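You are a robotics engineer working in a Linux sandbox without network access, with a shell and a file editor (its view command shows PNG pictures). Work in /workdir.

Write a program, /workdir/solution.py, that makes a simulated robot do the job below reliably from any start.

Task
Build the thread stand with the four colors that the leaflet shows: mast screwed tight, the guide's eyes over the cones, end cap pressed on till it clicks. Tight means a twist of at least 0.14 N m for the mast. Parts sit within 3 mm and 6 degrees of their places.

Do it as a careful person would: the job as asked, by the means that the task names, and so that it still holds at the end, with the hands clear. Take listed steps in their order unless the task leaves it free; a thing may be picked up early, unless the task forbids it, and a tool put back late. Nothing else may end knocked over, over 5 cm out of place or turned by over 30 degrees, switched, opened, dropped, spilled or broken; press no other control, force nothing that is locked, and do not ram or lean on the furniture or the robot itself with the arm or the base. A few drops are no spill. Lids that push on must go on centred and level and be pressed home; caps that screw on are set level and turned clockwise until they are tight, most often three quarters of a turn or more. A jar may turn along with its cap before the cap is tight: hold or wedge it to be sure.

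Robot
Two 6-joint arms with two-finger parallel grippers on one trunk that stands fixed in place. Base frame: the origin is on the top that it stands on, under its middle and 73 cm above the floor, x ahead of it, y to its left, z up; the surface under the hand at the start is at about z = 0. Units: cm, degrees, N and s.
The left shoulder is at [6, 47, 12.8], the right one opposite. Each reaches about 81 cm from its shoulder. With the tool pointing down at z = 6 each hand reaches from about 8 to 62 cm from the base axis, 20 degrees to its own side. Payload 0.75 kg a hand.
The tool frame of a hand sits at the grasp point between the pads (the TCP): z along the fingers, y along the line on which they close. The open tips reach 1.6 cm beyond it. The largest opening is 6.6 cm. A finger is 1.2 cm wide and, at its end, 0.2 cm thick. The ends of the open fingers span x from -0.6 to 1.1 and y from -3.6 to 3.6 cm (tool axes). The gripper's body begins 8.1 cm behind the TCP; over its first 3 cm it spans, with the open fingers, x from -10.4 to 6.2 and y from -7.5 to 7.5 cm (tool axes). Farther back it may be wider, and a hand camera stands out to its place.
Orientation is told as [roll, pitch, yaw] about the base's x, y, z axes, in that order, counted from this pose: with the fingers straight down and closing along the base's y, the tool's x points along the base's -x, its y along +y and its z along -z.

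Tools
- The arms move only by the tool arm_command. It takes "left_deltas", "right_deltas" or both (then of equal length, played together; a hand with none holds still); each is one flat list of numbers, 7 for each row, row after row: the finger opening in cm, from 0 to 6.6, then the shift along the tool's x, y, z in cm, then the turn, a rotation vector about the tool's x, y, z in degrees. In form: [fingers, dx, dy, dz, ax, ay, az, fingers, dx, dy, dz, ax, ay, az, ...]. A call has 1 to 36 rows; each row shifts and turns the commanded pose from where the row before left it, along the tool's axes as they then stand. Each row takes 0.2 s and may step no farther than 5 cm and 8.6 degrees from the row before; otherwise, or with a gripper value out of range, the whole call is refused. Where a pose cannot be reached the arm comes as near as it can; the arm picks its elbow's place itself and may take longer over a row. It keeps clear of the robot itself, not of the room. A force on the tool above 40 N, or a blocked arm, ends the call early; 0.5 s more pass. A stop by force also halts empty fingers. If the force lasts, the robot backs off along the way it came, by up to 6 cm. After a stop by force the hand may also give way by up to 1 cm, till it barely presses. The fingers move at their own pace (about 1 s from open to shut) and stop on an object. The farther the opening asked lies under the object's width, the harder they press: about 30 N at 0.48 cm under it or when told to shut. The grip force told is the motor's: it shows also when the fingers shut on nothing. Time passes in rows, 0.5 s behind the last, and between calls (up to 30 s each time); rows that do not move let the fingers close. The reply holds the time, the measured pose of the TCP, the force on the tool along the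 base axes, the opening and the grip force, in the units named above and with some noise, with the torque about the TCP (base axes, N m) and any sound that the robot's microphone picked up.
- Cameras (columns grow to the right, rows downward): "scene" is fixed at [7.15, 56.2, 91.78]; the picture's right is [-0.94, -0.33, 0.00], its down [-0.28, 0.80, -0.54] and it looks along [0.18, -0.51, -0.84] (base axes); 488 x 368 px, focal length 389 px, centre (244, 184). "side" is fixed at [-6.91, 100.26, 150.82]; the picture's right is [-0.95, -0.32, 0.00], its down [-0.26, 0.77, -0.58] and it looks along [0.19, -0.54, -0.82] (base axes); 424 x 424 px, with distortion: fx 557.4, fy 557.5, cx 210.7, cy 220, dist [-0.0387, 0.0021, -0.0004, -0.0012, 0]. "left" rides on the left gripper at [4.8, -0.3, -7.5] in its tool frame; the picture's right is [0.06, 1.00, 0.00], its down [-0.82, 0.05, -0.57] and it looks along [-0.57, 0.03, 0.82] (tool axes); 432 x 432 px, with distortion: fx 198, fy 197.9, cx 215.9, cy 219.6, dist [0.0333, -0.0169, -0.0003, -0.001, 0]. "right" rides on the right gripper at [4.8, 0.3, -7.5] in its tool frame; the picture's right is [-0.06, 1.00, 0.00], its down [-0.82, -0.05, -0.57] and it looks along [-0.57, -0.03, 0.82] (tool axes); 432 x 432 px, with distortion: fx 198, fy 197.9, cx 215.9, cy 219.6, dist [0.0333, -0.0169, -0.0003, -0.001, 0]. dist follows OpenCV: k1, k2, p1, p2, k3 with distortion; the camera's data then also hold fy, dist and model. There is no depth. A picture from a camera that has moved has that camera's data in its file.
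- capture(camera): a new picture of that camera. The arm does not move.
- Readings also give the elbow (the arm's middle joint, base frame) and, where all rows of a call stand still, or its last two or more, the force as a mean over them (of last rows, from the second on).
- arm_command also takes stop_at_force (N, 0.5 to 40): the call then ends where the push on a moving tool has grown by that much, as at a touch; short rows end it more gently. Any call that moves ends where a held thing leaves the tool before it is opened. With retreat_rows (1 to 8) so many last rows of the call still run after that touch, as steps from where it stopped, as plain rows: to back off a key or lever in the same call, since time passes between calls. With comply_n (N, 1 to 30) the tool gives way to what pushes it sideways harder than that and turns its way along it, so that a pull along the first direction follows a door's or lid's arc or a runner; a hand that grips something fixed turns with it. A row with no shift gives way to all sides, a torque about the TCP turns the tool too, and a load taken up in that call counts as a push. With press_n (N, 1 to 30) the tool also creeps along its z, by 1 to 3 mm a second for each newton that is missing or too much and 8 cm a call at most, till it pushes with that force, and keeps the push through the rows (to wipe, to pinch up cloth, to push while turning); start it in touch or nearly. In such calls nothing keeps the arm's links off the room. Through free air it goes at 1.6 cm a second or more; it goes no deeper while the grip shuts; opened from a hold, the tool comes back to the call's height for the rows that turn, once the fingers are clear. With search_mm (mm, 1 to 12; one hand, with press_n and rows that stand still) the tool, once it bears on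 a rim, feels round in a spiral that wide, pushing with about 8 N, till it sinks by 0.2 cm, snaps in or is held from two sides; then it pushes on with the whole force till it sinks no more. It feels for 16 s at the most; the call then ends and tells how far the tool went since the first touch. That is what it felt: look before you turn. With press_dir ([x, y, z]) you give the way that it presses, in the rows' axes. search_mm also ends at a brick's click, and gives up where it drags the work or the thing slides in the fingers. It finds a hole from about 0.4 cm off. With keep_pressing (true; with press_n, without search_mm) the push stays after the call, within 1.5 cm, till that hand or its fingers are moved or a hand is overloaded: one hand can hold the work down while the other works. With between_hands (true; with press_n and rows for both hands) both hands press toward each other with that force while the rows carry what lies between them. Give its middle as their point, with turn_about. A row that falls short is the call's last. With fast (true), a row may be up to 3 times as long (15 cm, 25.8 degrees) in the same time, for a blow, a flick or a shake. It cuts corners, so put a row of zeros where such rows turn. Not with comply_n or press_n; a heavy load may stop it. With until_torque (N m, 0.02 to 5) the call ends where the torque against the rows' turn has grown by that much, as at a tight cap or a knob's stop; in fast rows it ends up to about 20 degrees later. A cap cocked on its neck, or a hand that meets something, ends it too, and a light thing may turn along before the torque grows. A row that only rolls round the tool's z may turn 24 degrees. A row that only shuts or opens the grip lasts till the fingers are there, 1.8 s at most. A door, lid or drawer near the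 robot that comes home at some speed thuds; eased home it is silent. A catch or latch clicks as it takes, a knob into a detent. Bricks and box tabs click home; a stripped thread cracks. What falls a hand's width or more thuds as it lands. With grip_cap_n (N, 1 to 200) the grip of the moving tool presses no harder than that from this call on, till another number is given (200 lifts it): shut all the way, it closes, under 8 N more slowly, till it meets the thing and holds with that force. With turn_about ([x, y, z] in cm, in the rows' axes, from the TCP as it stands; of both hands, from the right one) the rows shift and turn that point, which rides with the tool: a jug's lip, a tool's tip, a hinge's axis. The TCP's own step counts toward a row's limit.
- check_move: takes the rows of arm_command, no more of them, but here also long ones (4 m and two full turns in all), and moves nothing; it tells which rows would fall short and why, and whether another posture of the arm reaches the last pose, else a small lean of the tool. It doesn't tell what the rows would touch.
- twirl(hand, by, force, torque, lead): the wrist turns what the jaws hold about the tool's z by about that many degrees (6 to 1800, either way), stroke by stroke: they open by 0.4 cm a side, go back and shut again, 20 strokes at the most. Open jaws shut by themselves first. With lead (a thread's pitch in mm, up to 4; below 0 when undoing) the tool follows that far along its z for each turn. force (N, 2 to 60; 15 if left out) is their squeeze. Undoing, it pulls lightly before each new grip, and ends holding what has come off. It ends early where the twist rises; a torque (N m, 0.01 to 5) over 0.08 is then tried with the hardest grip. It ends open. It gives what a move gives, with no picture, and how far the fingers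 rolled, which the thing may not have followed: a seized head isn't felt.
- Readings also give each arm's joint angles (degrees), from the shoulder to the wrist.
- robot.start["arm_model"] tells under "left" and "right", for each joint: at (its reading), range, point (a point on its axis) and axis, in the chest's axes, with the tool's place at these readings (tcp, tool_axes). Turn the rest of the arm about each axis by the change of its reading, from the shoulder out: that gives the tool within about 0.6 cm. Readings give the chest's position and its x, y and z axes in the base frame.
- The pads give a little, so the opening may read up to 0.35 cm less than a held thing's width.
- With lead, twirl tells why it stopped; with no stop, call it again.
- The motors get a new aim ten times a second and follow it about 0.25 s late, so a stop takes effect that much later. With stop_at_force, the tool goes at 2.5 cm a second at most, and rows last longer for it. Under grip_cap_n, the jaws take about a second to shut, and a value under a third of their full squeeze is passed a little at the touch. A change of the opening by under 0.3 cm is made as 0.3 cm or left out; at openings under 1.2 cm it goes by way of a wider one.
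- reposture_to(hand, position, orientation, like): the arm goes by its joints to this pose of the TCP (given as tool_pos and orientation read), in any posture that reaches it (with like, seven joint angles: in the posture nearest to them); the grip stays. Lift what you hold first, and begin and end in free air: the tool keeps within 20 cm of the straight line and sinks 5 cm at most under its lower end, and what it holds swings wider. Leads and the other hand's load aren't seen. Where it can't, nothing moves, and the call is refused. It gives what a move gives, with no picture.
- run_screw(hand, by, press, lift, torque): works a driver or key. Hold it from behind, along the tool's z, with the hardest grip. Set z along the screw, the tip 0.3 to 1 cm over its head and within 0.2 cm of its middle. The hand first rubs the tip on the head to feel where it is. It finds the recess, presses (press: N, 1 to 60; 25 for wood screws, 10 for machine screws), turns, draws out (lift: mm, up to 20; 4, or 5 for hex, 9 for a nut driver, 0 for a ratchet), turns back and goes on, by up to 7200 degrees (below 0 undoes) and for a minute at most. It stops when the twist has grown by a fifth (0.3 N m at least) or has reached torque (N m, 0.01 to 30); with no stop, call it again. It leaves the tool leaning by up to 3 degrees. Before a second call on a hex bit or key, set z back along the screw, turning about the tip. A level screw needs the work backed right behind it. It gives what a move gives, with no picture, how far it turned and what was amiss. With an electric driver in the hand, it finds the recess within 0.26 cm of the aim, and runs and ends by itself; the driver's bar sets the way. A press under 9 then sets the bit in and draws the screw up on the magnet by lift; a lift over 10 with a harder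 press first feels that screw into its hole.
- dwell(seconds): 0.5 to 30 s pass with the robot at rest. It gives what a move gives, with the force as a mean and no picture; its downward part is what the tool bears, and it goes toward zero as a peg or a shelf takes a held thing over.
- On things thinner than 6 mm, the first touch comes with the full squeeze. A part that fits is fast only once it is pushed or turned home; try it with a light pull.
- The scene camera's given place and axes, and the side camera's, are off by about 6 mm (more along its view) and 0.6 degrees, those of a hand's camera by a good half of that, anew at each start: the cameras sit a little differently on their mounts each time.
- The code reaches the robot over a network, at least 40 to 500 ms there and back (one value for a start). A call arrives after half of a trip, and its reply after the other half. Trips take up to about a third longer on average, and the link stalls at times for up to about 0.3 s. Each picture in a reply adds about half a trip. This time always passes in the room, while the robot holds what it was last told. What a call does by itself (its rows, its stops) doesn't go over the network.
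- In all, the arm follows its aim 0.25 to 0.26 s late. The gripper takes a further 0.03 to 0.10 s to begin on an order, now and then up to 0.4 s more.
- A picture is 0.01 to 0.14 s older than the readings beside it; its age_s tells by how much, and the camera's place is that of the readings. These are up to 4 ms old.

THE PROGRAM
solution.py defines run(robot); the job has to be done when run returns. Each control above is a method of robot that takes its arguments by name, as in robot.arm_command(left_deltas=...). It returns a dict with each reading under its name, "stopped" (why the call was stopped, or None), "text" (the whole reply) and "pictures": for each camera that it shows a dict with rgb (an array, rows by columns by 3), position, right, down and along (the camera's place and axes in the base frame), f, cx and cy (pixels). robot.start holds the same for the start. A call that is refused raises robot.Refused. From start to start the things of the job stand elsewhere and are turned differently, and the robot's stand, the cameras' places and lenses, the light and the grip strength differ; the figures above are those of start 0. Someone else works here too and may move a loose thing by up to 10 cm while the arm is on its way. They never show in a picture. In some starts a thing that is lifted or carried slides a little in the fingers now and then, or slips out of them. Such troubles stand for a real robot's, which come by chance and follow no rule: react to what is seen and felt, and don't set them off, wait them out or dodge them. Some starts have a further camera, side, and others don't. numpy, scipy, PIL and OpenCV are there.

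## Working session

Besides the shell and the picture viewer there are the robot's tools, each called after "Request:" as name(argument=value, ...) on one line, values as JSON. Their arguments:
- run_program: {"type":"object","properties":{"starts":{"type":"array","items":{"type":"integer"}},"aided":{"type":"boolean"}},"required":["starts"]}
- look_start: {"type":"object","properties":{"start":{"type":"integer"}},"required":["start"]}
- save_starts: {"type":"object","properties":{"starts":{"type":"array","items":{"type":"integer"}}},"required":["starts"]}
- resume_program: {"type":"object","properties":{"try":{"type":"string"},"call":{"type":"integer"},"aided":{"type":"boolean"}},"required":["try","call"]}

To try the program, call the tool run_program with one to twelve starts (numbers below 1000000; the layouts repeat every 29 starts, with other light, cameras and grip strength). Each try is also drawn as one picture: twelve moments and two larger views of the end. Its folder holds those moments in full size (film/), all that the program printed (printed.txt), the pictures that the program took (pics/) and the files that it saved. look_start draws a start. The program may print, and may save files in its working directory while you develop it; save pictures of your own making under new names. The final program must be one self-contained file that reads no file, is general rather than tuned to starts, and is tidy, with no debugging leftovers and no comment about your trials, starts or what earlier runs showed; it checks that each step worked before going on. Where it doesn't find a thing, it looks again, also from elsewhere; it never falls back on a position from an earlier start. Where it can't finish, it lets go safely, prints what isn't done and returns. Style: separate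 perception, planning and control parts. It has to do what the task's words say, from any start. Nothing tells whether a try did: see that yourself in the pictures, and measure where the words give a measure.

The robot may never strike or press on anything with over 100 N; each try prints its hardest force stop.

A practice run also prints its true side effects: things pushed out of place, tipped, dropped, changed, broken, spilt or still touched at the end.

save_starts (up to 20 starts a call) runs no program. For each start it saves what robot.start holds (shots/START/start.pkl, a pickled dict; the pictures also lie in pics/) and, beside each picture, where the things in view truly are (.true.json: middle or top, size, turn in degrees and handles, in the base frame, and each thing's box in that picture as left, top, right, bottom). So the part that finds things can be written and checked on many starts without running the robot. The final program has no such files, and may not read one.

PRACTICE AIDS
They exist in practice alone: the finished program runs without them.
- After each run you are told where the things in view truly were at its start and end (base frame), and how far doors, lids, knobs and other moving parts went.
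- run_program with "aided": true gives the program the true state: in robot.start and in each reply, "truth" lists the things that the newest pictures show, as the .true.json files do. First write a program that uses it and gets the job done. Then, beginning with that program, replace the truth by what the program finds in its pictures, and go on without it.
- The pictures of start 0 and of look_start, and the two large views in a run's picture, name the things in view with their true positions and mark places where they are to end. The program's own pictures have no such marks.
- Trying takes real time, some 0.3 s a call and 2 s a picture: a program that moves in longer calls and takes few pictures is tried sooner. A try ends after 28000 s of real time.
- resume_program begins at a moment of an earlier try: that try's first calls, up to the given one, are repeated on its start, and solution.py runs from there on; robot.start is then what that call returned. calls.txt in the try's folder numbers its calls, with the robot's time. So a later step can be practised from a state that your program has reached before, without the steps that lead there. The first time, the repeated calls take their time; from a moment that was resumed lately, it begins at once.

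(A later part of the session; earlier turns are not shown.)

```bash
cd /workdir; cat src/30_camera.py
```

```text
# ======================================================================================
# Perception: pictures and self-calibration
# ======================================================================================
BOARD_TOP = 0.9
BOARD_HALF = np.array([13.5, 45.0])
BOARD_COLOUR = np.array([76.0, 112.0, 93.0])
PAPER_WHITE = 205.0
BOARD_GRID = 5.08
BOARD_GRID_ORIGIN = np.array([2.16, 2.54])

# Balanced colour, how far its hue strays, and how much darker and lighter it gets (log scale).
MATERIALS = {
    "board": ((70, 104, 86), 0.07, 0.4, 0.2),
    "table": ((171, 163, 132), 0.04, 0.3, 0.2),
    "yellow": ((142, 109, 26), 0.25, 0.4, 0.3),
    "beige": ((134, 115, 82), 0.06, 0.3, 0.25),
    "red": ((111, 32, 26), 0.2, 0.4, 0.4),
    "blue": ((32, 44, 71), 0.12, 0.4, 0.3),
    "white": ((165, 163, 156), 0.05, 0.25, 0.4),
    "slate": ((60, 61, 63), 0.05, 0.25, 0.25),
    "black": ((28, 28, 27), 0.08, 0.8, 0.2),
}


def sample(image, uv):
    """Bilinear look-up of an image at an array of pixel positions."""
    flat = np.asarray(uv, np.float32).reshape(-1, 2)
    count = len(flat)
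    flat = np.vstack([flat, np.zeros((256 - count % 256, 2), np.float32)]).reshape(-1, 256, 2)
    values = cv2.remap(image, flat, None, cv2.INTER_LINEAR, borderMode=cv2.BORDER_REPLICATE)
    return values.reshape((-1,) + image.shape[2:])[:count].reshape(np.shape(uv)[:-1] + image.shape[2:])


def blur(image, sigma):
    return cv2.GaussianBlur(image, (0, 0), sigma)


def grow(mask, pixels):
    """A mask grown by so many pixels, or shrunk if the number is negative."""
    kernel = cv2.getStructuringElement(cv2.MORPH_ELLIPSE, (2 * abs(pixels) + 1,) * 2)
    return (cv2.dilate if pixels > 0 else cv2.erode)(mask.astype(np.uint8), kernel) > 0


def peak_offsets(score, offsets, curve=None):
    """For each row, where the score peaks (between samples) and how high."""
    curve = score if curve is None else curve
    k = np.clip(score.argmax(1), 1, score.shape[1] - 2)
    i = np.arange(len(k))
    a, b, c = curve[i, k - 1], curve[i, k], curve[i, k + 1]
    fine = np.clip(0.5 * (a - c) / np.minimum(a - 2 * b + c, -1e-9), -1, 1)
    return offsets[k] + fine * (offsets[1] - offsets[0]), score[i, k]


def material_odds(colour):
    """Likelihood of each material for balanced colours (an array that ends in r, g, b)."""
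    logs = np.log(np.asarray(colour, np.float32) + 10)
    redness, blueness = logs[..., 0] - logs[..., 1], logs[..., 2] - logs[..., 1]
    light = logs.mean(-1)
    odds = {}
    for name, (rgb, hue_spread, darker, lighter) in MATERIALS.items():
        r, g, b = (float(v) for v in np.log(np.array(rgb) + 10.0))
        off = light - (r + g + b) / 3
        cost = (((redness - (r - g)) ** 2 + (blueness - (b - g)) ** 2) / hue_spread ** 2
                + np.where(off < 0, off / darker, off / lighter) ** 2)
        odds[name] = (1 + cost / 5) ** -4 / (hue_spread * 10)
    total = sum(odds.values()) + 1e-4
    return {name: value / total for name, value in odds.items()}


class View:
    """One picture with its lens and its place. `pose` is the best estimate of the true place."""

    def __init__(self, picture, hand, q, tool, opening):
        self.pixels, self.gains = np.asarray(picture["rgb"], np.uint8), np.ones(3)
        u, _, vt = np.linalg.svd(np.array([picture["right"], picture["down"], picture["along"]], float).T)
        self.read = self.pose = Pose(picture["position"], u @ vt)
        self.focal = np.array([picture["f"], picture.get("fy", picture["f"])], float)
        self.centre = np.array([picture["cx"], picture["cy"]], float) - 0.5
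        self.dist = np.array(picture.get("dist", np.zeros(5)), float)
        self.size = np.array(self.pixels.shape[1::-1])
        self.hand, self.q, self.opening = hand, q, opening
        self.read_tool = self.tool = tool
        self.carried, self.cache = [], {}

    @property
    def rgb(self):
        return self.pixels.astype(np.float32)

    @property
    def colour(self):
        """The picture without its exposure and colour cast."""
        return self.pixels * self.gains.astype(np.float32)

    def _distort(self, xy):
        k1, k2, p1, p2, k3 = self.dist
        x, y = xy[..., 0], xy[..., 1]
        r2 = np.minimum(x * x + y * y, 2.8)
        k = 1 + r2 * (k1 + r2 * (k2 + r2 * k3))
        return np.stack([x * k + 2 * p1 * x * y + p2 * (r2 + 2 * x * x),
                         y * k + p1 * (r2 + 2 * y * y) + 2 * p2 * x * y], -1)

    def project(self, points):
        """Pixel positions of points; those behind the camera land far outside the picture."""
        local = self.pose.local(points)
        depth = local[..., 2:]
        uv = self._distort(local[..., :2] / np.maximum(depth, 0.5)) * self.focal + self.centre
        return np.where(depth > 0.5, np.clip(uv, -2000, 2000), -2000.0)

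    def lens_rays(self, uv):
        seen = (np.asarray(uv, float) - self.centre) / self.focal
        xy = seen
        for _ in range(4):
            xy = xy + seen - self._distort(xy)
        return np.concatenate([xy, np.ones_like(xy[..., :1])], -1)

    def rays(self, uv):
        return self.lens_rays(uv) @ self.pose.R.T

    def on_level(self, uv, z):
        rays = self.rays(uv)
        return self.pose.p + rays * ((z - self.pose.p[2]) / np.minimum(rays[..., 2:], -1e-3))

    def inside(self, uv, margin=1.0):
        return ((uv >= margin) & (uv <= self.size - 1 - margin)).all(-1)

    def green(self):
        if "green" not in self.cache:
            r, g, b = np.moveaxis(blur(self.rgb, 0.8) + 2, -1, 0)
            self.cache["green"] = grow(grow((g > 1.15 * r) & (g > 1.05 * b) & (g > 18), -1), 1)
        return self.cache["green"]

    def balance(self, gains):
        """Takes out exposure and colour cast by the board's green, or else with the gains given."""
        bare = grow(self.green(), -2)
        if bare.sum() > 1500:
            pixels = self.rgb[bare]
            lit = pixels[pixels[:, 1] >= np.percentile(pixels[:, 1], 40)]
            gains = BOARD_COLOUR / np.median(lit, axis=0)
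        self.gains = gains
        return gains

    def tone(self):
        """The picture on a scale in which equal steps are about equally telling."""
        if "tone" not in self.cache:
            level = self.colour.mean(2, keepdims=True)
            self.cache["tone"] = (0.5 * self.colour + 1.5 * (self.colour - level)) / 60.0
        return self.cache["tone"]

    def light(self):
        """For each pixel, how likely it shows a lit face and not a hole."""
        if "light" not in self.cache:
            self.cache["light"] = np.clip((self.colour[..., 0] - 60) / 70, 0, 1)
        return self.cache["light"]

    def share(self, *materials):
        """For each pixel, how likely it shows one of these materials."""
        if "materials" not in self.cache:
            odds = material_odds(blur(self.colour, 0.7))
            self.cache["materials"] = {name: (255 * value).astype(np.uint8) for name, value in odds.items()}
        if self.cache.get("asked") != materials:
            self.cache["asked"] = materials
            self.cache["share"] = sum(self.cache["materials"][name] / np.float32(255) for name in materials)
        return self.cache["share"]


def board_rim_points(view):
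    """Pixels where the green board meets the bare table, with their outward normals."""
    green = view.green()
    if green.sum() < 200:
        return np.zeros((0, 2)), np.zeros((0, 2))
    r, g, b = np.moveaxis(blur(view.colour, 0.8) + 2, -1, 0)
    tan = (r > 0.9 * g) & (r < 1.2 * g) & (b < 0.89 * g) & (b > 0.6 * g)
    table = (tan | (view.rgb.max(2) > 248)) & (g > 1.1 * np.median(g[green]))
    soft = blur(green.astype(np.float32), 2.0)
    v, u = (index[::3] for index in np.nonzero(green & ~grow(green, -1)))
    uv = np.stack([u, v], 1).astype(float)
    normal = -unit(np.stack([cv2.Sobel(soft, cv2.CV_32F, 1, 0)[v, u], cv2.Sobel(soft, cv2.CV_32F, 0, 1)[v, u]], 1))

    def across(image, offsets):
        return sample(image.astype(np.float32), uv[:, None] + normal[:, None] * np.array(offsets)[:, None])

    keep = ((across(table, [4, 6, 8, 11]).mean(1) > 0.7) & (across(green, [-2, -4]).mean(1) > 0.7)
            & (across(green, range(5, 30, 2)).max(1) < 0.3) & view.inside(uv, 5))
    offsets = np.arange(-3, 3.01, 0.5)
    profile = across(blur(view.rgb[..., 0], 0.7), offsets)
    shift, _ = peak_offsets(profile[:, 2:] - profile[:, :-2], offsets[1:-1])
    return (uv + normal * shift[:, None])[keep], normal[keep]


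def board_grid_points(view, board, reach):
    """Pixels on the board's printed grid near where it is expected: (pixels, axis, coordinate)."""
    pieces = []
    for axis in (0, 1):
        lines = BOARD_GRID_ORIGIN[axis] + BOARD_GRID * np.arange(-10, 10)
        along = np.arange(1.75 - BOARD_HALF[1 - axis], BOARD_HALF[1 - axis] - 1.2, 2.5)
        for line in lines[np.abs(lines) < BOARD_HALF[axis] - 0.8]:
            pieces += [(line, s, 0, 0) if axis == 0 else (s, line, 0, 1) for s in along]
    pieces = np.array(pieces)
    middle = board(pieces[:, :3])
    near = view.inside(view.project(middle), 8) & (np.linalg.norm(middle - view.pose.p, axis=1) < 44)
    pieces, middle = pieces[near], middle[near]
    axis = pieces[:, 3].astype(int)
    if len(pieces) == 0:
        return np.zeros((0, 2)), axis, np.zeros(0)
    line = view.project(middle[:, None] + board.R.T[1 - axis][:, None] * np.linspace(-1.2, 1.2, 17)[:, None])
    normal = unit(line[:, -1] - line[:, 0]) @ np.array([[0.0, 1.0], [-1.0, 0.0]])
    offsets = np.arange(-reach - 3, reach + 3.01, 0.5)
    uv = line[:, None] + normal[:, None, None] * offsets[:, None, None]
    light = ndimage.gaussian_filter1d(sample(np.log(view.rgb.sum(2) + 12), uv).mean(2), 1.0, axis=1)
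    bare = (sample(grow(view.green(), -1).astype(np.float32), uv) * view.inside(uv)).min(2)
    mid = light[:, 5:-5]
    ridge = mid - (light[:, 2:-8] + light[:, 8:-2]) / 2
    score = np.minimum(1.5 * ridge, 2 * np.minimum(mid - light[:, :-10], mid - light[:, 10:]))
    score *= ndimage.minimum_filter1d(bare, 11, axis=1)[:, 5:-5] > 0.5
    shift, strength = peak_offsets(score, offsets[5:-5], ridge)
    keep = (strength > 0.012) & (np.abs(shift) < reach)
    return ((line[:, 8] + normal * shift[:, None])[keep], axis[keep], pieces[np.arange(len(axis)), axis][keep])


class Calibration:
    """Estimates each arm's joint offsets, sag and camera mount, and the board's place, from the
    board's rim and grid in the hand cameras' pictures."""
    ARM_MEAN = np.r_[np.zeros(12), 0.05, -0.35, -0.4, np.zeros(3)]
    ARM_SPREAD = np.r_[1.0, 0.8, 0.8, 2.5, 2.0, 3.5, [0.35] * 3, 0.35, 0.35, 0.5, 0.06, 0.15, 0.25, [0.08] * 3]
    PICTURE_SPREAD = np.r_[[0.05] * 3, [0.03] * 3]
    SIZE = len(ARM_MEAN)

    def __init__(self, chains):
        self.chains = chains
        self.slot = {hand: slice(i * self.SIZE, (i + 1) * self.SIZE) for i, hand in enumerate(chains)}
        self.x = np.r_[self.ARM_MEAN, self.ARM_MEAN, np.zeros(3)]
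        self.mean = self.x.copy()
        self.info = np.diag(np.r_[self.ARM_SPREAD, self.ARM_SPREAD, 10.0, 10.0, 10.0] ** -2.0)

    @property
    def board(self):
        return flat_pose(self.x[-3], self.x[-2], BOARD_TOP, self.x[-1])

    def _terms(self, hand, q):
        """The joints' true angles less their readings at this posture, and what they depend on."""
        tool, axes, points = self.chains[hand].forward(q)
        masses = [((points[1] + points[2]) / 2, 0.08), ((points[2] + points[4]) / 2, 0.07), (tool([-1, 0, -11]), 0.08)]
        load = np.zeros((6, 3))
        for k, j in enumerate((1, 2, 4)):
            load[j, k] = sum(m * cross(at - points[j], -UP) @ axes[j] for at, m in masses[k:])
        x = self.x[self.slot[hand]]
        return x[:6] + load @ x[12:15], tool, axes, points, load

    def offsets(self, hand, q):
        return self._terms(hand, q)[0]

    def shift(self, hand):
        return self.x[self.slot[hand]][15:18]

    def _predict(self, view):
        """Sets the view's place from the model; returns how its place on the board varies with x."""
        offsets, tool, axes, points, load = self._terms(view.hand, view.q)
        error = Chain.screws(axes, points, offsets)[0].shifted(self.shift(view.hand))
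        x = self.x[self.slot[view.hand]]
        view.pose = error @ view.read.turned(tool.R @ x[6:9]).shifted(tool.R @ x[9:12])
        view.tool = error @ view.read_tool
        joints = Chain.jacobian(axes, points, view.read.p)
        basis = np.zeros((6, len(self.x)))
        basis[:, self.slot[view.hand]] = np.hstack([joints, np.kron(np.eye(2), tool.R), joints @ load, np.eye(6)[:, 3:]])
        basis[3, -3] = basis[4, -2] = -1.0
        basis[:, -1:] = -Chain.jacobian(UP[None], self.board.p[None], view.pose.p)
        return basis

    def _lines(self, view, uv, axis, value):
        """Misfit in pixels of points that should lie on lines of the board, and its derivatives."""
        board = self.board
        rays = view.rays(uv)
        arm = rays * ((BOARD_TOP - view.pose.p[2]) / np.minimum(rays[:, 2:], -1e-3))
        normal = board.R.T[axis]
        slope = normal - UP * (np.sum(normal * rays, 1) / np.minimum(rays[:, 2], -1e-3))[:, None]
        pixel = np.linalg.norm((slope @ view.pose.R)[:, :2], axis=1) * (arm @ view.pose.axis) / view.focal[0]
        misfit = np.sum((view.pose.p + arm - board.p) * normal, 1) - value
        return misfit / pixel, np.hstack([np.radians(cross(arm, slope)), slope]) / pixel[:, None]

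    def _evidence(self, view, scale, grid_reach):
        """Normal equations for the view's place from the rim and the grid. Things on the board make
        false rims inside it only, so while the fit is rough, what lies outside counts for more."""
        if "rim" not in view.cache:
            view.cache["rim"] = board_rim_points(view)
        uv, normal = view.cache["rim"]
        at = self.board.local(view.on_level(uv, BOARD_TOP))
        out = self.board.local(view.on_level(uv + normal, BOARD_TOP)) - at
        axis = (np.abs(out[:, 1]) > np.abs(out[:, 0])).astype(int)
        i = np.arange(len(uv))
        value = np.sign(out[i, axis]) * (BOARD_HALF[axis] - 0.04)
        keep = (np.abs(at[i, axis] - value) < 7) & (np.linalg.norm(self.board(at) - view.pose.p, axis=1) < 60)
        sets = [(uv[keep], axis[keep], value[keep], 0.9, 3.0 if scale > 2 else 1.0)]
        if grid_reach:
            view.cache["grid"] = board_grid_points(view, self.board, grid_reach)
        if "grid" in view.cache:
            sets.append(view.cache["grid"] + (0.3, 1.0))
        H, g, misfits = np.zeros((6, 6)), np.zeros(6), []
        for uv, axis, value, noise, outside in sets:
            misfit, slope = self._lines(view, uv, axis, value)
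            reach = scale * np.where(misfit * value > 0, outside, 1.0)
            weight = 1 / (1 + (misfit / reach) ** 2) ** 2 / max(noise, scale) ** 2
            H += slope.T @ (slope * weight[:, None])
            g += slope.T @ (misfit * weight)
            misfits.append(np.abs(misfit))
        view.misfit = np.concatenate(misfits)
        return H, g

    def _step(self, views, scale, grid_reach=0):
        """One Gauss-Newton step; returns the information that the views and the prior hold."""
        info, pull = self.info.copy(), self.info @ (self.x - self.mean)
        for view in views:
            basis = self._predict(view)
            H, g = self._evidence(view, scale, grid_reach)
            soften = np.linalg.inv(np.eye(6) + H * self.PICTURE_SPREAD ** 2)
            info += basis.T @ soften @ H @ basis
            pull += basis.T @ soften @ g
        self.x = self.x - np.linalg.solve(info, pull)
        return info

    def _polish(self, view):
        self._predict(view)
        H, g = self._evidence(view, 0.6, 0)
        step = -np.linalg.solve(H + np.diag(self.PICTURE_SPREAD ** -2.0), g)
        nudge = view.pose.turned(step[:3]).shifted(step[3:]) @ view.pose.inverse()
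        view.pose, view.tool = nudge @ view.pose, nudge @ view.tool

    def seed_board(self, views):
        """Places the board roughly, from the green that the views show."""
        points = []
        for view in views:
            self._predict(view)
            v, u = np.nonzero(grow(view.green(), -3)[::4, ::4])
            found = view.on_level(np.stack([u, v], 1) * 4.0, BOARD_TOP)
            points.append(found[np.linalg.norm(found - view.pose.p, axis=1) < 55, :2])
        cells = np.unique(np.round(np.vstack(points)), axis=0)
        if len(cells) < 300:
            raise Trouble("the work board is not in sight")
        along = np.linalg.svd(cells - cells.mean(0), full_matrices=False)[2][0]
        frame = flat_pose(0, 0, 0, heading(along * np.sign(along[1])) - 90)
        low, high = np.percentile(cells @ frame.R[:2, :2], [1, 99], axis=0)
        self.x[-3:] = self.mean[-3:] = np.r_[frame.R[:2, :2] @ (low + high) / 2, frame.yaw]

    def solve(self, views):
        """Calibrates from scratch on a set of views; returns the share of their points that fit."""
        self.__init__(self.chains)
        self.seed_board(views)
        for view in views:
            view.cache.pop("grid", None)
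        for scale, reach in ((40, 0), (20, 0), (10, 0), (5, 0), (3, 0), (1.5, 0), (2, 4), (1, 0), (0.7, 2), (0.6, 0)):
            info = self._step(views, scale, reach)
        self.info, self.mean = info, self.x.copy()
        for view in views:
            self._polish(view)
        return min(np.mean(np.concatenate([view.misfit for view in views if view.hand == hand]) < 1.2)
                   for hand in self.chains)

    def add(self, view):
        """Places one more view and learns from it. A board that has slid is found again."""
        self._predict(view)
        self._evidence(view, 1.0, 0)
        if len(view.misfit) > 25 and np.percentile(view.misfit, 30) > 1.5:
            spread = np.linalg.inv(self.info)
            spread[-3:, -3:] += np.eye(3) * 4.0
            self.info = np.linalg.inv(spread)
            for scale in (12, 6, 3):
                self._step([view], scale)
        for scale, reach in ((1.5, 3), (0.8, 0), (0.6, 0)):
            info = self._step([view], scale, reach)
        self.info, self.mean = info, self.x.copy()
        self._polish(view)
```

```bash
cd /workdir; cat src/40_fit.py src/50_find.py; cat dev/rec.py dev/build.py dev/S.py
```

```text
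# ======================================================================================
# Perception: fitting shapes to pictures
# ======================================================================================
QUARTER_TURN = np.array([[0.0, -1.0], [1.0, 0.0]])


def hulls_of(view, pieces):
    """Outlines of convex pieces in the undistorted picture: (corners, their points in space)."""
    found = []
    for points in pieces:
        local = view.pose.local(points)
        ahead = local[:, 2] > 0.7
        if ahead.sum() >= 3:
            xy = local[ahead, :2] / local[ahead, 2:] * view.focal[0]
            order = cv2.convexHull(xy.astype(np.float32), returnPoints=False)[:, 0]
            if len(order) >= 3:
                found.append((xy[order], points[ahead][order]))
    return found


def covered(xy, corners, margin):
    """Which points lie in a convex outline grown by a margin (pixels)."""
    hit = ((xy > corners.min(0) - margin - 1) & (xy < corners.max(0) + margin + 1)).all(1)
    if hit.any():
        out = unit(np.roll(corners, -1, 0) - corners) @ QUARTER_TURN
        hit[hit] = (xy[hit] @ out.T - np.sum(corners * out, 1)).max(1) < margin
    return hit


def finger_hulls(view):
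    if "fingers" not in view.cache:
        view.cache["fingers"] = hulls_of(view, [view.tool(p) for p in finger_shape(round(view.opening, 1)).pieces])
    return view.cache["fingers"]


def blockers(view, others, target=None):
    """Outlines of the fingers, their load and those other parts that may stand in front of a point."""
    limit = np.inf if target is None else np.linalg.norm(target - view.pose.p)
    pieces = [part.pose(piece) for part in [*others, *view.carried] for piece in part.shape.solids
              if part.shape not in (BASE, PEG_BLOCK, LEAFLET)]
    return finger_hulls(view) + hulls_of(view, [p for p in pieces if np.linalg.norm(p.mean(0) - view.pose.p) < limit])


def hidden(view, points, hulls, margin=3.0):
    """Which points lie outside the picture or behind one of these outlines."""
    local = view.pose.local(points)
    xy = local[:, :2] / np.maximum(local[:, 2:], 0.5) * view.focal[0]
    out = ~view.inside(view.project(points), 4)
    for corners, _ in hulls:
        out |= covered(xy, corners, margin)
    return out


def contour(view, pieces, in_front, masks=(), spacing=2.5, margin=3.0):
    """Points along the joint outline of convex pieces, with their outward normals in the picture.
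    What lies behind the outlines `in_front`, or within those of the `masks`, is left out."""
    hulls = hulls_of(view, pieces)
    points, normals = [np.zeros((0, 3))], [np.zeros((0, 2))]
    for hull in hulls:
        corners, space = (np.vstack([loop, loop[:1]]) for loop in hull)
        length = np.r_[0, np.cumsum(np.minimum(np.linalg.norm(np.diff(corners, axis=0), axis=1), 400))]
        count = int(np.clip(length[-1] / spacing, 16, 240))
        at = np.interp((np.arange(count) + 0.5) * length[-1] / count, length, np.arange(len(length)))
        edge = np.minimum(at.astype(int), len(corners) - 2)
        along = space[edge + 1] - space[edge]
        found = space[edge] + along * (at - edge)[:, None]
        normal = unit(view.project(found + 0.01 * unit(along)) - view.project(found)) @ QUARTER_TURN
        keep = ~hidden(view, found, in_front, margin) & (length[-1] > 20)
        local = view.pose.local(found)
        xy = local[:, :2] / local[:, 2:] * view.focal[0]
        for other, _ in hulls:
            keep &= ~covered(xy + normal, other, 0.0)
        for other, _ in masks:
            keep &= ~covered(xy, other, 1.0)
        points.append(found[keep])
        normals.append(normal[keep])
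    return np.vstack(points), np.vstack(normals)


def find_edges(view, uv, normal, inside, reach):
    """Along each normal, the colour step that leaves the region `inside`, if one is given: (offset, quality)."""
    offsets = np.arange(-reach - 3, reach + 3.01, 0.5)
    tangent = normal @ QUARTER_TURN
    lines = uv[:, None, None] + normal[:, None, None] * offsets[:, None, None] + tangent[:, None, None] * np.array([[-1.0], [0.0], [1.0]])
    colour = ndimage.gaussian_filter1d(sample(view.tone(), lines).mean(2), 1.2, axis=1)
    step = np.linalg.norm(colour[:, 7:-3] - colour[:, 3:-7], axis=2)
    score = np.sqrt(step) * 0.5
    if inside is not None:
        member = sample(inside, lines).mean(2)
        score *= np.maximum(member[:, :-10] + member[:, 1:-9] - member[:, 10:] - member[:, 9:-1], 0)
    score *= (step >= np.roll(step, 1, 1)) & (step >= np.roll(step, -1, 1))
    score *= 1 / (1 + (offsets[5:-5] / (1.5 * reach)) ** 2)
    shift, strength = peak_offsets(score, offsets[5:-5], step)
    return shift, np.clip(strength / 0.25, 0, 1) ** 2 * view.inside(uv + normal * shift[:, None], 3)


def outlines(view, shape, pose, in_front):
    """The edges that a shape should show: (points, normals, the region that they bound or None)."""
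    def faces_camera(rim, facing):
        return (pose.R @ facing) @ unit(view.pose.p - pose(rim.mean(0))) > 0.3

    masks = hulls_of(view, [pose(piece) for piece in shape.plain])
    found = [contour(view, [pose(piece) for piece in shape.pieces], in_front, masks) + (view.share(*shape.materials),)]
    for rim, facing in shape.holes:
        if faces_camera(rim, facing):
            points, normals = contour(view, [pose(rim)], in_front)
            found.append((points, -normals, view.light()))
    for rim, facing in shape.rims:
        if faces_camera(rim, facing):
            over = [pose(piece) for piece in shape.pieces + shape.plain if (piece @ facing).min() > rim[0] @ facing - 0.01]
            found.append(contour(view, [pose(rim)], in_front + hulls_of(view, over), (), 1.0, 1.0) + (None,))
    return [edges for edges in found if len(edges[0]) >= 6]


class Fit:
    """A fitted pose with the share of the outline that bears it out, how many points that is,
    and a grade that also counts how closely they do."""

    def __init__(self, pose, share=0.0, count=0, grade=0.0):
        self.pose, self.share, self.count, self.grade = pose, share, count, grade

    def holds(self, share=0.55, count=25):
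        return self.share >= share and self.count >= count


def best_fit(fits):
    return max(fits, key=lambda fit: fit.grade)


def fit_pose(views, shape, prior, spread, others=(), reaches=(6, 3, 2), start=None):
    """Moves a shape until its outline lies on the edges in the pictures. `spread` is how far it
    may stray from the prior pose: turn (degrees) and shift (cm) along the base's axes."""
    pose, weights = start or prior, np.array(spread, float) ** -2.0
    target = None if shape is BASE else pose(shape.pieces[0].mean(0))
    in_front = [blockers(view, others, target) for view in views]
    for reach in reaches:
        slopes, misfits, qualities = [], [], []
        for view, hulls in zip(views, in_front):
            for points, normal, inside in outlines(view, shape, pose, hulls):
                uv = view.project(points)
                offset, quality = find_edges(view, uv, normal, inside, reach)
                push = np.stack([np.sum((view.project(points + 0.01 * e) - uv) * normal, 1) for e in np.eye(3)], 1) / 0.01
                slopes.append(np.hstack([np.radians(cross(points - pose.p, push)), push]))
                misfits.append(offset)
                qualities.append(quality)
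        if not slopes:
            return Fit(pose)
        slope, misfit, quality = np.vstack(slopes), np.concatenate(misfits), np.concatenate(qualities)
        strayed, step = np.r_[rotvec(pose.R @ prior.R.T), pose.p - prior.p], np.zeros(6)
        for scale in reach * np.array([1.0, 0.6, 0.4, 0.3, 0.25]):
            weight = quality / (1 + ((misfit - slope @ step) / scale) ** 2) ** 2 / max(scale, 1.0) ** 2
            step = np.linalg.solve(slope.T @ (slope * weight[:, None]) + np.diag(weights),
                                   slope.T @ (misfit * weight) - weights * strayed)
        pose = pose.turned(step[:3]).shifted(step[3:])
    left = np.where(quality > 0.3, np.abs(misfit - slope @ step), np.inf)
    return Fit(pose, np.mean(left < 1.0), int(np.sum(left < 1.0)), np.mean(1 / (1 + (left / 0.7) ** 2)))
# ======================================================================================
# Perception: finding things
# ======================================================================================
def ground_height(board, points):
    """Height of the board or the table under each point."""
    return BOARD_TOP * (np.abs(board.local(points)[..., :2]) < BOARD_HALF + 0.3).all(-1)


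def clear_pixels(view, others=()):
    """Which pixels show neither the fingers nor one of these parts."""
    mask = np.ones(view.size[::-1], np.uint8)
    for corners, _ in blockers(view, others):
        sides = np.linspace(corners, np.roll(corners, -1, 0), 8, axis=1).reshape(-1, 2) / view.focal[0]
        outline = view.project(view.pose(np.c_[sides, np.ones(len(sides))]))
        cv2.fillPoly(mask, [np.round(outline).astype(np.int32)], 0)
    return grow(mask, -4)


class MaterialMap:
    """For a grid of places at any height: how well the pictures agree that a material is there."""
    STEP = 0.7

    def __init__(self, views, low, high, others=()):
        self.views, self.clear = views, [clear_pixels(view, others) for view in views]
        self.grid = np.stack(np.meshgrid(*(np.arange(a, b, self.STEP) for a, b in zip(low, high)), indexing="ij"), -1)
        self.pixels, self.maps = {}, {}

    def _sights(self, z):
        if z not in self.pixels:
            points = np.dstack([self.grid, np.full(self.grid.shape[:2], z)]).reshape(-1, 3)
            self.pixels[z] = []
            for view, clear in zip(self.views, self.clear):
                uv = view.project(points)
                u, v = np.clip(np.round(uv), 0, view.size - 1).astype(np.int16).T
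                far = np.linalg.norm(points - view.pose.p, axis=-1)
                weight = view.inside(uv) * clear[v, u] * np.clip(1.6 - far / 45, 0, 1)
                seen = weight > 0
                self.pixels[z].append((seen, v[seen], u[seen], weight[seen].astype(np.float32)))
        return self.pixels[z]

    def level(self, materials, z):
        key = (materials, round(z / self.STEP) * self.STEP)
        if key not in self.maps:
            votes, voters = np.zeros((2, self.grid[..., 0].size), np.float32)
            for view, (seen, v, u, weight) in zip(self.views, self._sights(key[1])):
                votes[seen] += view.share(*materials)[v, u] * weight
                voters[seen] += weight
            self.maps[key] = (votes / (voters + 0.15)).reshape(self.grid.shape[:2])
        return self.maps[key]

    def match(self, materials, points):
        """For each place of the grid, the mean agreement at these points when shifted there."""
        total = np.zeros(self.grid.shape[:2], np.float32)
        for x, y, z in points:
            shift = np.array([[1, 0, -y / self.STEP], [0, 1, -x / self.STEP]])
            total += cv2.warpAffine(self.level(materials, z), shift, total.shape[::-1], flags=cv2.INTER_NEAREST)
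        return total / len(points)


def rest_poses(shape):
    """The ways in which a shape can lie on level ground, with its middle over the origin."""
    for tilt in shape.rests:
        for yaw in [0] if shape.spins and tilt % 180 == 0 else range(0, 360, 20 if shape.spins else 6):
            turn = rot(UP * yaw) @ rot([0, tilt, 0])
            yield Pose(-np.r_[(turn @ shape.middle)[:2], (shape.corners @ turn[2]).min()], turn)


def guesses(chart, shape, floor):
    """The places of a shape, the likeliest first, each with its likeliest pose for each way to rest."""
    skin = shape.skin[::len(shape.skin) // 70 + 1]
    poses, scores = list(rest_poses(shape)), []
    for pose in poses:
        points = pose(skin)
        around = np.vstack([points + 1.6 * way for way in np.vstack([ring(1.0, 0.0, count=6), UP])])
        around = around[shape.distances(pose.local(around), coloured=True) > 1.1]
        around = around[::len(around) // 40 + 1]
        score = np.zeros(floor.shape)
        for z in np.unique(floor[np.isfinite(floor)]):
            agreement = chart.match(shape.materials, points + UP * z) - 0.6 * chart.match(shape.materials, around + UP * z)
            score[floor == z] = agreement[floor == z]
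        scores.append(score)
    scores = np.array(scores)
    kinds = np.array([(round(pose.tilt), heading(pose.R[:, 1])) for pose in poses])
    while scores.max() > 0.1:
        place = np.unravel_index(scores.argmax(), scores.shape)[1:]
        near = np.linalg.norm(chart.grid - chart.grid[place], axis=-1) < 3.5
        local, options = scores[:, near], []
        while local.max() > 0.55 * scores.max():
            k, i = np.unravel_index(local.argmax(), local.shape)
            options.append(poses[k].shifted(np.r_[chart.grid[near][i], floor[near][i]]))
            local[(kinds[:, 0] == kinds[k, 0]) & (np.abs(wrap(kinds[:, 1] - kinds[k, 1])) < 70)] = -1
        scores[:, near] = -1
        yield options


def lies_level(shape, pose, board):
    """Whether a thing rests wholly on the board or wholly on the table, in one of its usual ways."""
    corners = pose(shape.corners)
    foot = corners[corners[:, 2] < corners[:, 2].min() + 0.7]
    ground = ground_height(board, np.vstack([foot + way for way in ring(0.4, 0.0, count=4)]))
    return (np.ptp(ground) == 0 and abs(corners[:, 2].min() - ground[0]) < 0.2
            and min(abs(pose.tilt - rest) for rest in shape.rests) < 3)


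def rest_spread(shape, pose, board):
    """How far a resting thing may be from a guessed pose. On level ground it can't tilt or sink."""
    if not lies_level(shape, pose, board):
        tilt = 3 if shape is BASE else 12
        return tilt, tilt, 10, 1.0, 1.0, 0.5
    if 45 < pose.tilt < 135:
        return 0.3, 0.3, 15, 1.0, 1.0, 0.05
    return 0.05, 0.05, 0.05 if shape.spins else 5, 1.0, 1.0, 0.03


def fit_resting(views, shape, guessed, room):
    """The best fit of a loose thing from some guessed poses. On the board's rim it may be tipped outward."""
    fits = []
    for pose in guessed:
        at = room.board.local(pose(shape.middle))[:2]
        outward = room.board.R[:, :2] @ (np.sign(at) * (np.abs(at) > BOARD_HALF - 2.5))
        tipped = shape.spins and outward.any() and not lies_level(shape, pose, room.board)
        for angle in (0, 15, 30) if tipped else (0,):
            start = pose.turned(cross(UP, unit(outward)) * angle, pose(shape.middle))
            fits.append(fit_pose(views, shape, start, rest_spread(shape, start, room.board), room.parts, (8, 5, 3, 2)))
            fits[-1].grade += 0.02 * (pose.tilt < 45)
    return best_fit(fits)


def nearest_views(views, point, count):
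    """The views that show a point best."""
    point = np.asarray(point, float)
    seeing = [view for view in views if not hidden(view, point[None], finger_hulls(view), 0.0)[0]]
    return sorted(seeing, key=lambda view: np.linalg.norm(view.pose.p - point))[:count]


def free_floor(chart, room, shape):
    """For each place of a map, the height at which a thing could lie there; infinite where none can."""
    places = np.dstack([chart.grid, np.zeros(chart.grid.shape[:2])]).reshape(-1, 3)
    floor = ground_height(room.board, places)
    places[:, 2] = floor + 1.0
    if shape is LEAFLET:
        floor[room.board.local(places)[:, 0] < BOARD_HALF[0]] = np.inf
    for foot in room.feet:
        floor[np.linalg.norm((places - foot)[:, :2], axis=1) < 13] = np.inf
    for part in room.parts:
        floor[part.shape.distances(part.pose.local(places)) < (2.0 if part.shape is LEAFLET else 0.7)] = np.inf
    return floor.reshape(chart.grid.shape[:2])


def find_parts(chart, room, shape, count):
    """Fits of up to `count` things of a shape that the room doesn't hold yet, the best first."""
    def is_new(pose):
        return all(flat_distance(pose(shape.middle), fit.pose(shape.middle)) > 3.5 for fit in fits)

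    fits = []
    places = (options for options in guesses(chart, shape, free_floor(chart, room, shape)) if is_new(options[0]))
    for options in itertools.islice(places, count + 8):
        fit = fit_resting(nearest_views(chart.views, options[0](shape.skin.mean(0)), 7), shape, options, room)
        if fit.holds(0.62) and is_new(fit.pose):
            fits.append(fit)
        if sum(fit.share > 0.8 for fit in fits) >= count:
            break
    return sorted(fits, key=lambda fit: -fit.grade)[:count]


def read_colours(views, leaflet, others):
    """The cone colour that the leaflet shows for each pin, or None if the views leave a doubt."""
    patch = np.array(list(itertools.product((-0.15, 0.15), (-0.4, 0.0, 0.4))))
    known = np.log(np.array([MATERIALS[colour][0] for colour in THREAD_COLOURS]) + 10.0)
    costs = []
    for cones, papers in zip(LEAFLET_CONES, LEAFLET_PAPER):
        seen = []
        for cone, paper, view in ((c, p, view) for c, p in zip(cones, papers) for view in views):
            points = leaflet(on_leaflet(np.array([cone, paper])[:, None] + patch))
            uv = view.project(points)
            size = np.linalg.norm(uv[0, 3] - uv[0, 0]) / 0.3
            if size > 2.5 and not hidden(view, points.reshape(-1, 3), blockers(view, others), 6.0).any():
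                ink, white = sample(view.colour, uv).mean(1)
                seen.append((size, np.log(ink / white * PAPER_WHITE + 10)))
        if len(seen) < 2:
            return None
        off = np.median([colour for _, colour in sorted(seen, key=lambda s: -s[0])[:5]], axis=0) - known
        light = off.mean(1, keepdims=True)
        costs.append(np.sum(((off - light) / 0.08) ** 2, 1) + (light[:, 0] / 0.3) ** 2)
    orders = sorted((sum(cost[k] for cost, k in zip(costs, order)), order)
                    for order in itertools.permutations(range(len(THREAD_COLOURS)), len(PINS)))
    return [THREAD_COLOURS[k] for k in orders[0][1]] if orders[1][0] > orders[0][0] + 10 else None
import resource, pickle, time, traceback, json
np.set_printoptions(suppress=True, linewidth=200)
REC = {'views': [], 'calls': [], 'marks': {}, 'fits': []}
RESUME = None
NOTE = open('note.txt', 'a')
def note(*a): print(*[np.round(x, 2) if isinstance(x, (np.ndarray, float, np.floating)) else x for x in a], file=NOTE, flush=True)
def pp(p): return 'p%s t%.1f/%.0f y%.1f' % (np.round(p.p, 2), p.tilt, heading(p.axis), p.yaw)
def pr(p): return None if p is None else (p.p, p.R)
SHAPES = {s.name: s for s in INVENTORY}
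def pstate(parts): return [(p.shape.name, pr(p.pose), pr(p.seat)) for p in parts]
def unstate(l):
    out = []
    for n, p, s in l: out.append(Part(SHAPES[n], Pose(*p))); out[-1].seat = s and Pose(*s)
    return out
def _slim(v):
    d = dict(v.__dict__); d.pop('cache'); d.pop('pixels')
    for k in ('read', 'pose', 'tool', 'read_tool'): d[k] = pr(d[k])
    d['carried'] = pstate(v.carried); return d
def wrap_method(owner, name, before=None, after=None):
    inner = getattr(owner, name)
    def outer(*a, **k):
        state = before(*a, **k) if before else None
        r = inner(*a, **k)
        if after: after(state, r, *a, **k)
        return r
    setattr(owner, name, outer)
def _pic(_, v, self, arm):
    v.index = len(REC['views']); v.call = self.robot.n; REC['views'].append(v); cv2.imwrite('v%d.png' % v.index, v.pixels)
    if v.index > 70 or v.index > 18 and REC.get('step') is not None:
        for i, old in enumerate(REC['views'][:-20] if REC.get('step') is None else REC['views'][:-2]):
            if not isinstance(old, dict): REC['views'][i] = _slim(old)
wrap_method(Hands, 'picture', after=_pic)
def _look(_, v, self, arm): v.parts = pstate(self.room.parts); v.board = pr(self.room.board)
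wrap_method(Worker, 'look', after=_look)
LAST = []
_fit_pose = fit_pose
def fit_pose(*a, **k):
    f = _fit_pose(*a, **k); LAST.append(f); return f
def _refit0(self, part, views): LAST.clear(); return part.pose
def _refit1(old, r, self, part, views):
    note(' refit', part.shape.name, 'v%d' % views[0].index, len(views), pp(part.pose), 'moved', part.pose.p - old.p, ' '.join('%.2f/%d' % (f.share, f.count) for f in LAST), '' if r else 'FAILED')
    REC['fits'].append((part.shape.name, [v.index for v in views], pr(old), pr(part.pose)))
wrap_method(Room, 'refit', _refit0, _refit1)
_fit_load = fit_load
def fit_load(view, load):
    old = load.pose; LAST.clear(); f = _fit_load(view, load); turn = rotvec(load.pose.R @ old.R.T); g = old.local([0, 0, 0])
    note(' load', 'v%d' % view.index, 'slid', load.pose(g), 'turned', turn, '%.2f/%d' % (f.share, f.count), 'WIDE' if len(LAST) > 5 else ''); return f
wrap_method(Worker, 'pick', lambda self, part, arm, hold, tool, lift: note('PICK', part.shape.name, arm.hand, 'lean %.0f' % hold.lean, pp(part.pose), 'q', arm.solve(tool).round(0)))
wrap_method(Worker, 'put_down', lambda self, arm, tool: note('PUTDOWN', arm.hand, pp(tool)))
wrap_method(Worker, 'inspect', after=lambda _, r, self, part: note('INSPECTED', pp(part.pose)))
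wrap_method(Worker, 'survey', lambda self, turn: note('SURVEY', turn))
wrap_method(Worker, 'settle', lambda self, *a: self.hands.robot.n, lambda n, r, self, arm, pose, point, tol: note(' settled', self.hands.robot.n - n, arm.pose(point) - pose(point)))
wrap_method(Worker, 'travel', after=lambda _, r, self, arm, pose: note(' travelled', arm.hand, arm.pose.p - pose.p))
wrap_method(Room, 'take_stock', after=lambda _, r, self, *a: note('STOCK', len(self.parts), 'board', self.calibration.x[-3:], *['\n   %s %s' % (p.shape.name, pp(p.pose)) for p in self.parts]))
wrap_method(Calibration, 'solve', after=lambda _, r, *a: note('CALIB', r))
wrap_method(Assembler, 'insert', lambda self, arm, step, tool: (mark(self, 'insert%d' % REC['step']), note('INSERT', arm.hand, 'q', arm.solve(tool).round(0))))
wrap_method(Assembler, 'thread', after=lambda _, r, self, arm, seat, entry: note('THREAD', r, 'foot', arm.pose(arm.load.pose.p) - seat.p, 'entry', entry))
wrap_method(Assembler, 'press', after=lambda _, r, self, arm, down: note('PRESS', r, arm.force))
wrap_method(Assembler, 'screw', lambda self: (mark(self, 'screw'), note('SCREW')))
wrap_method(Assembler, 'tighten', after=lambda _, r, self, arm, path: note('TIGHTEN', r, arm.hand, arm.torque, 'lean', angle_between(arm.pose.axis, -UP)))
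def _seated(_, r, self, step):
    if r: note('SEATED', step.shape.name, *[pp(step.seat.inverse() @ p.seat) for p in self.room.all(step.shape) if p.seat and step.accepts(self.room.one(BASE).pose, p.pose)])
wrap_method(Assembler, 'seated', after=_seated)
def _trouble(self, text): Exception.__init__(self, text); note('TROUBLE', text, [f.name for f in traceback.extract_stack()[-6:-1]])
Trouble.__init__ = _trouble
def _persist(self, step, troubles): REC['step'] = step.index; mark(self, 'step%d' % step.index); note('STEP', step.index, step.shape.name, 'MB', resource.getrusage(resource.RUSAGE_SELF).ru_maxrss // 1024)
wrap_method(Assembler, 'persist', _persist)
_steps = assembly_steps
def assembly_steps(colours):
    steps = _steps(colours)
    for i, s in enumerate(steps): s.index = i
    return steps[RESUME[2]['step'] if RESUME else 0:]
def mark(c, name):
    cal = c.hands.calibration
    REC['marks'].setdefault(name, pickle.loads(pickle.dumps((c.hands.robot.n, dict(step=REC['step'], cal=(cal.x, cal.mean, cal.info), parts=pstate(c.room.parts), gains=c.hands.gains,
        arms=[(a.way, a.aim, a.play, a.grip, a.width, a.load and pstate([a.load])) for a in c.arms])))))
_read = Assembler.read_leaflet
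def read_leaflet(c):
    if not RESUME: return _read(c)
    s = RESUME[2]; cal = c.hands.calibration; cal.x, cal.mean, cal.info = s['cal']; c.hands.gains = s['gains']; c.room.parts = unstate(s['parts']); c.hands.robot.n = RESUME[0]
    c.hands.note(c.hands.robot.dwell(seconds=.5))
    for a, (a.way, a.aim, a.play, a.grip, a.width, l) in zip(c.arms, s['arms']): a.load = l and unstate(l)[0]
    return ['blue', 'white', 'black', 'beige']
Assembler.read_leaflet = read_leaflet
class Logged:
    def __init__(s, robot): s.r = robot; s.start = robot.start; s.Refused = robot.Refused; s.n = 0
    def __getattr__(s, name):
        def call(**k):
            try: r = getattr(s.r, name)(**k)
            except s.Refused as e: note('REFUSED', e); raise
            s.n += 1
            if name != 'capture':
                hs = [h for h in ('left', 'right') if h + '_deltas' in k]
                note('  #%d %.1fs' % (s.n, r['clock']), {a: b for a, b in k.items() if not a.endswith('_deltas')} or '', *[
                    '%s n%d %s %s F%s T%s g%.2f/%.0f' % (h[0], len(k.get(h + '_deltas', ())) // 7, r[h + '_tool_pos'], r[h + '_orientation'], r[h + '_contact_force'], r[h + '_torque'], r[h + '_opening'], r[h + '_gripper_force']) for h in hs], r['stopped'] or '')
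                extra = [l for l in r['text'].split('\n') if not l.startswith(('left', 'right', 'clock', 'chest', 'stops so far'))]
                if extra: note('TEXT', ' | '.join(extra)[:300])
                REC['calls'].append((s.n, k, {a: b for a, b in r.items() if a != 'pictures'}))
            elif r.get('truth'):
                REC['calls'].append((s.n, k, {'truth': r['truth']}))
            return r
        return call
_run = run
def run(robot):
    robot = Logged(robot)
    try: _run(robot)
    except Exception: print(traceback.format_exc()[-600:]); note('CRASH', traceback.format_exc())
    note('CALLS', robot.n, 'MB', resource.getrusage(resource.RUSAGE_SELF).ru_maxrss // 1024, 'cpu', time.process_time())
    pickle.dump(dict(REC, start={k: v for k, v in robot.start.items() if k != 'pictures'}, views=[v if isinstance(v, dict) else _slim(v) for v in REC['views']]), open('log.pkl', 'wb'))
import glob,sys,pickle,base64
def text(extra=(),pre=''):
    t='\n\n'.join(open(f).read().rstrip('\n')+'\n' for f in sorted(glob.glob('/workdir/src/*.py'))+list(extra)).replace('\n\n\n\n','\n\n\n')
    return t+pre
if __name__=='__main__':
    a=sys.argv[1:]; pre=''
    if a and a[0]=='--state':
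        run,name=a[1].split(':'); a=a[2:]
        L=pickle.load(open(glob.glob(f'/workdir/runs/{run}*/log.pkl')[0],'rb')); n,s=L['marks'][name]
        pre='\nimport base64\nRESUME=(%d,%r,pickle.loads(base64.b64decode(%r)))\n'%(n,name,base64.b64encode(pickle.dumps(s)).decode()); print('resume call',n, list(L['marks']))
    open('/workdir/solution.py','w').write(text(a,pre))
import sys,glob,pickle,time; sys.path.insert(0,'/workdir/dev')
for _f in sorted(glob.glob('/workdir/src/*.py')): exec(compile(open(_f).read(),_f,'exec'))
from grid import grid
np.set_printoptions(suppress=True,linewidth=200,precision=2)
def rpose(st,h): return Pose(st[h+'_tool_pos'],Rotation.from_euler('xyz',st[h+'_orientation'],degrees=True).as_matrix()@TOOL_DOWN)
def probe_views(run):
    L=pickle.load(open(run+'/log.pkl','rb')); st=L[0]['r']; ch={h:Chain(st,h) for h in('left','right')}; V=[]
    for e in L:
        if e['kind']=='cap' and e['c'] in ch:
            h=e['c']; v=View(e['r']['pictures'][h],h,np.array(e['state'][h+'_joint angles'])[Chain.JOINTS],rpose(e['state'],h),e['state'][h+'_opening']); v.balance(np.ones(3)); V.append(v)
    return ch,V

def shot_views(s):
    st=pickle.load(open(f'/workdir/shots/{s}/start.pkl','rb')); ch={h:Chain(st,h) for h in('left','right')}; V=[]
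    for h in ch:
        v=View(st['pictures'][h],h,np.array(st[h+'_joint angles'])[Chain.JOINTS],rpose(st,h),st[h+'_opening']); v.balance(np.ones(3)); V.append(v)
    return ch,V
def bgr(v,sc=1,gain=1):
    im=np.clip(v.colour*gain,0,255).astype(np.uint8)[:,:,::-1].copy()
    return im if sc==1 else cv2.resize(im,None,fx=sc,fy=sc,interpolation=cv2.INTER_CUBIC)
def dots(im,uv,col,sc=1):
    for u in np.reshape(uv,(-1,2)):
        x,y=np.round((u+.5)*sc-.5).astype(int)
        if 0<=x<im.shape[1] and 0<=y<im.shape[0]: im[y:y+1+(sc>1.5),x:x+1+(sc>1.5)]=col
def overlay(v,parts,sc=2,gain=1.3,metal=True):
    im=bgr(v,sc,gain)
    for p in parts:
        P,n=contour(v,[p.pose(x) for x in p.shape.pieces],finger_hulls(v),(),3); dots(im,v.project(P),(255,0,255),sc)
        if metal and p.shape.plain:
            P,n=contour(v,[p.pose(x) for x in p.shape.plain],finger_hulls(v),(),4); dots(im,v.project(P),(255,255,0),sc)
    return im
def zoom(v,parts,at,half=60,n=380,gain=1.3):
    c=v.project(np.array(at,float)); sc=n/2/half
    M=np.array([[sc,0,n/2-c[0]*sc],[0,sc,n/2-c[1]*sc]]); im=cv2.warpAffine(bgr(v,1,gain),M,(n,n),flags=cv2.INTER_CUBIC)
    for p in parts:
        for pcs,h,col in ((p.shape.pieces,p.shape.holes,(255,0,255)),(p.shape.plain,[],(255,255,0))):
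            if pcs: P,_=contour(v,[p.pose(x) for x in pcs],finger_hulls(v)); dots(im,(v.project(P)-c)*sc+n/2,col,1)
    return im
SHAPES={s.name:s for s in INVENTORY}
def unstate(l):
    out=[]
    for n,p,s in l: out.append(Part(SHAPES[n],Pose(*p))); out[-1].seat=s and Pose(*s)
    return out
def pp(p): return 'p%s t%.1f/%.0f y%.1f' % (np.round(p.p, 2), p.tilt, heading(p.axis), p.yaw)
def load(run):
    f=glob.glob(f'/workdir/runs/{run}*/log.pkl')[0]; L=pickle.load(open(f,'rb')); V=[]
    for d in L['views']:
        d=dict(d); px=d.pop('rgb',None); v=View.__new__(View); v.__dict__.update(d); v.cache={}; v.carried=unstate(d.get('carried',[])); v.parts=unstate(d.get('parts',[]))
        v.pixels=px if px is not None else cv2.imread(f[:-7]+'v%d.png'%d['index'])
        for k in ('read','pose','tool','read_tool'): setattr(v,k,Pose(*d[k]))
        V.append(v)
    return L,V
def recal(run):
    L,V=load(run); ch={h:Chain(L['start'],h) for h in('left','right')}; C=Calibration(ch); q=C.solve(V); return L,V,C,q
```

```bash
cd /workdir; python3 dev/build.py dev/rec.py; python3 -c "import ast;ast.parse(open('solution.py').read())"
```

```text
(no output)
```

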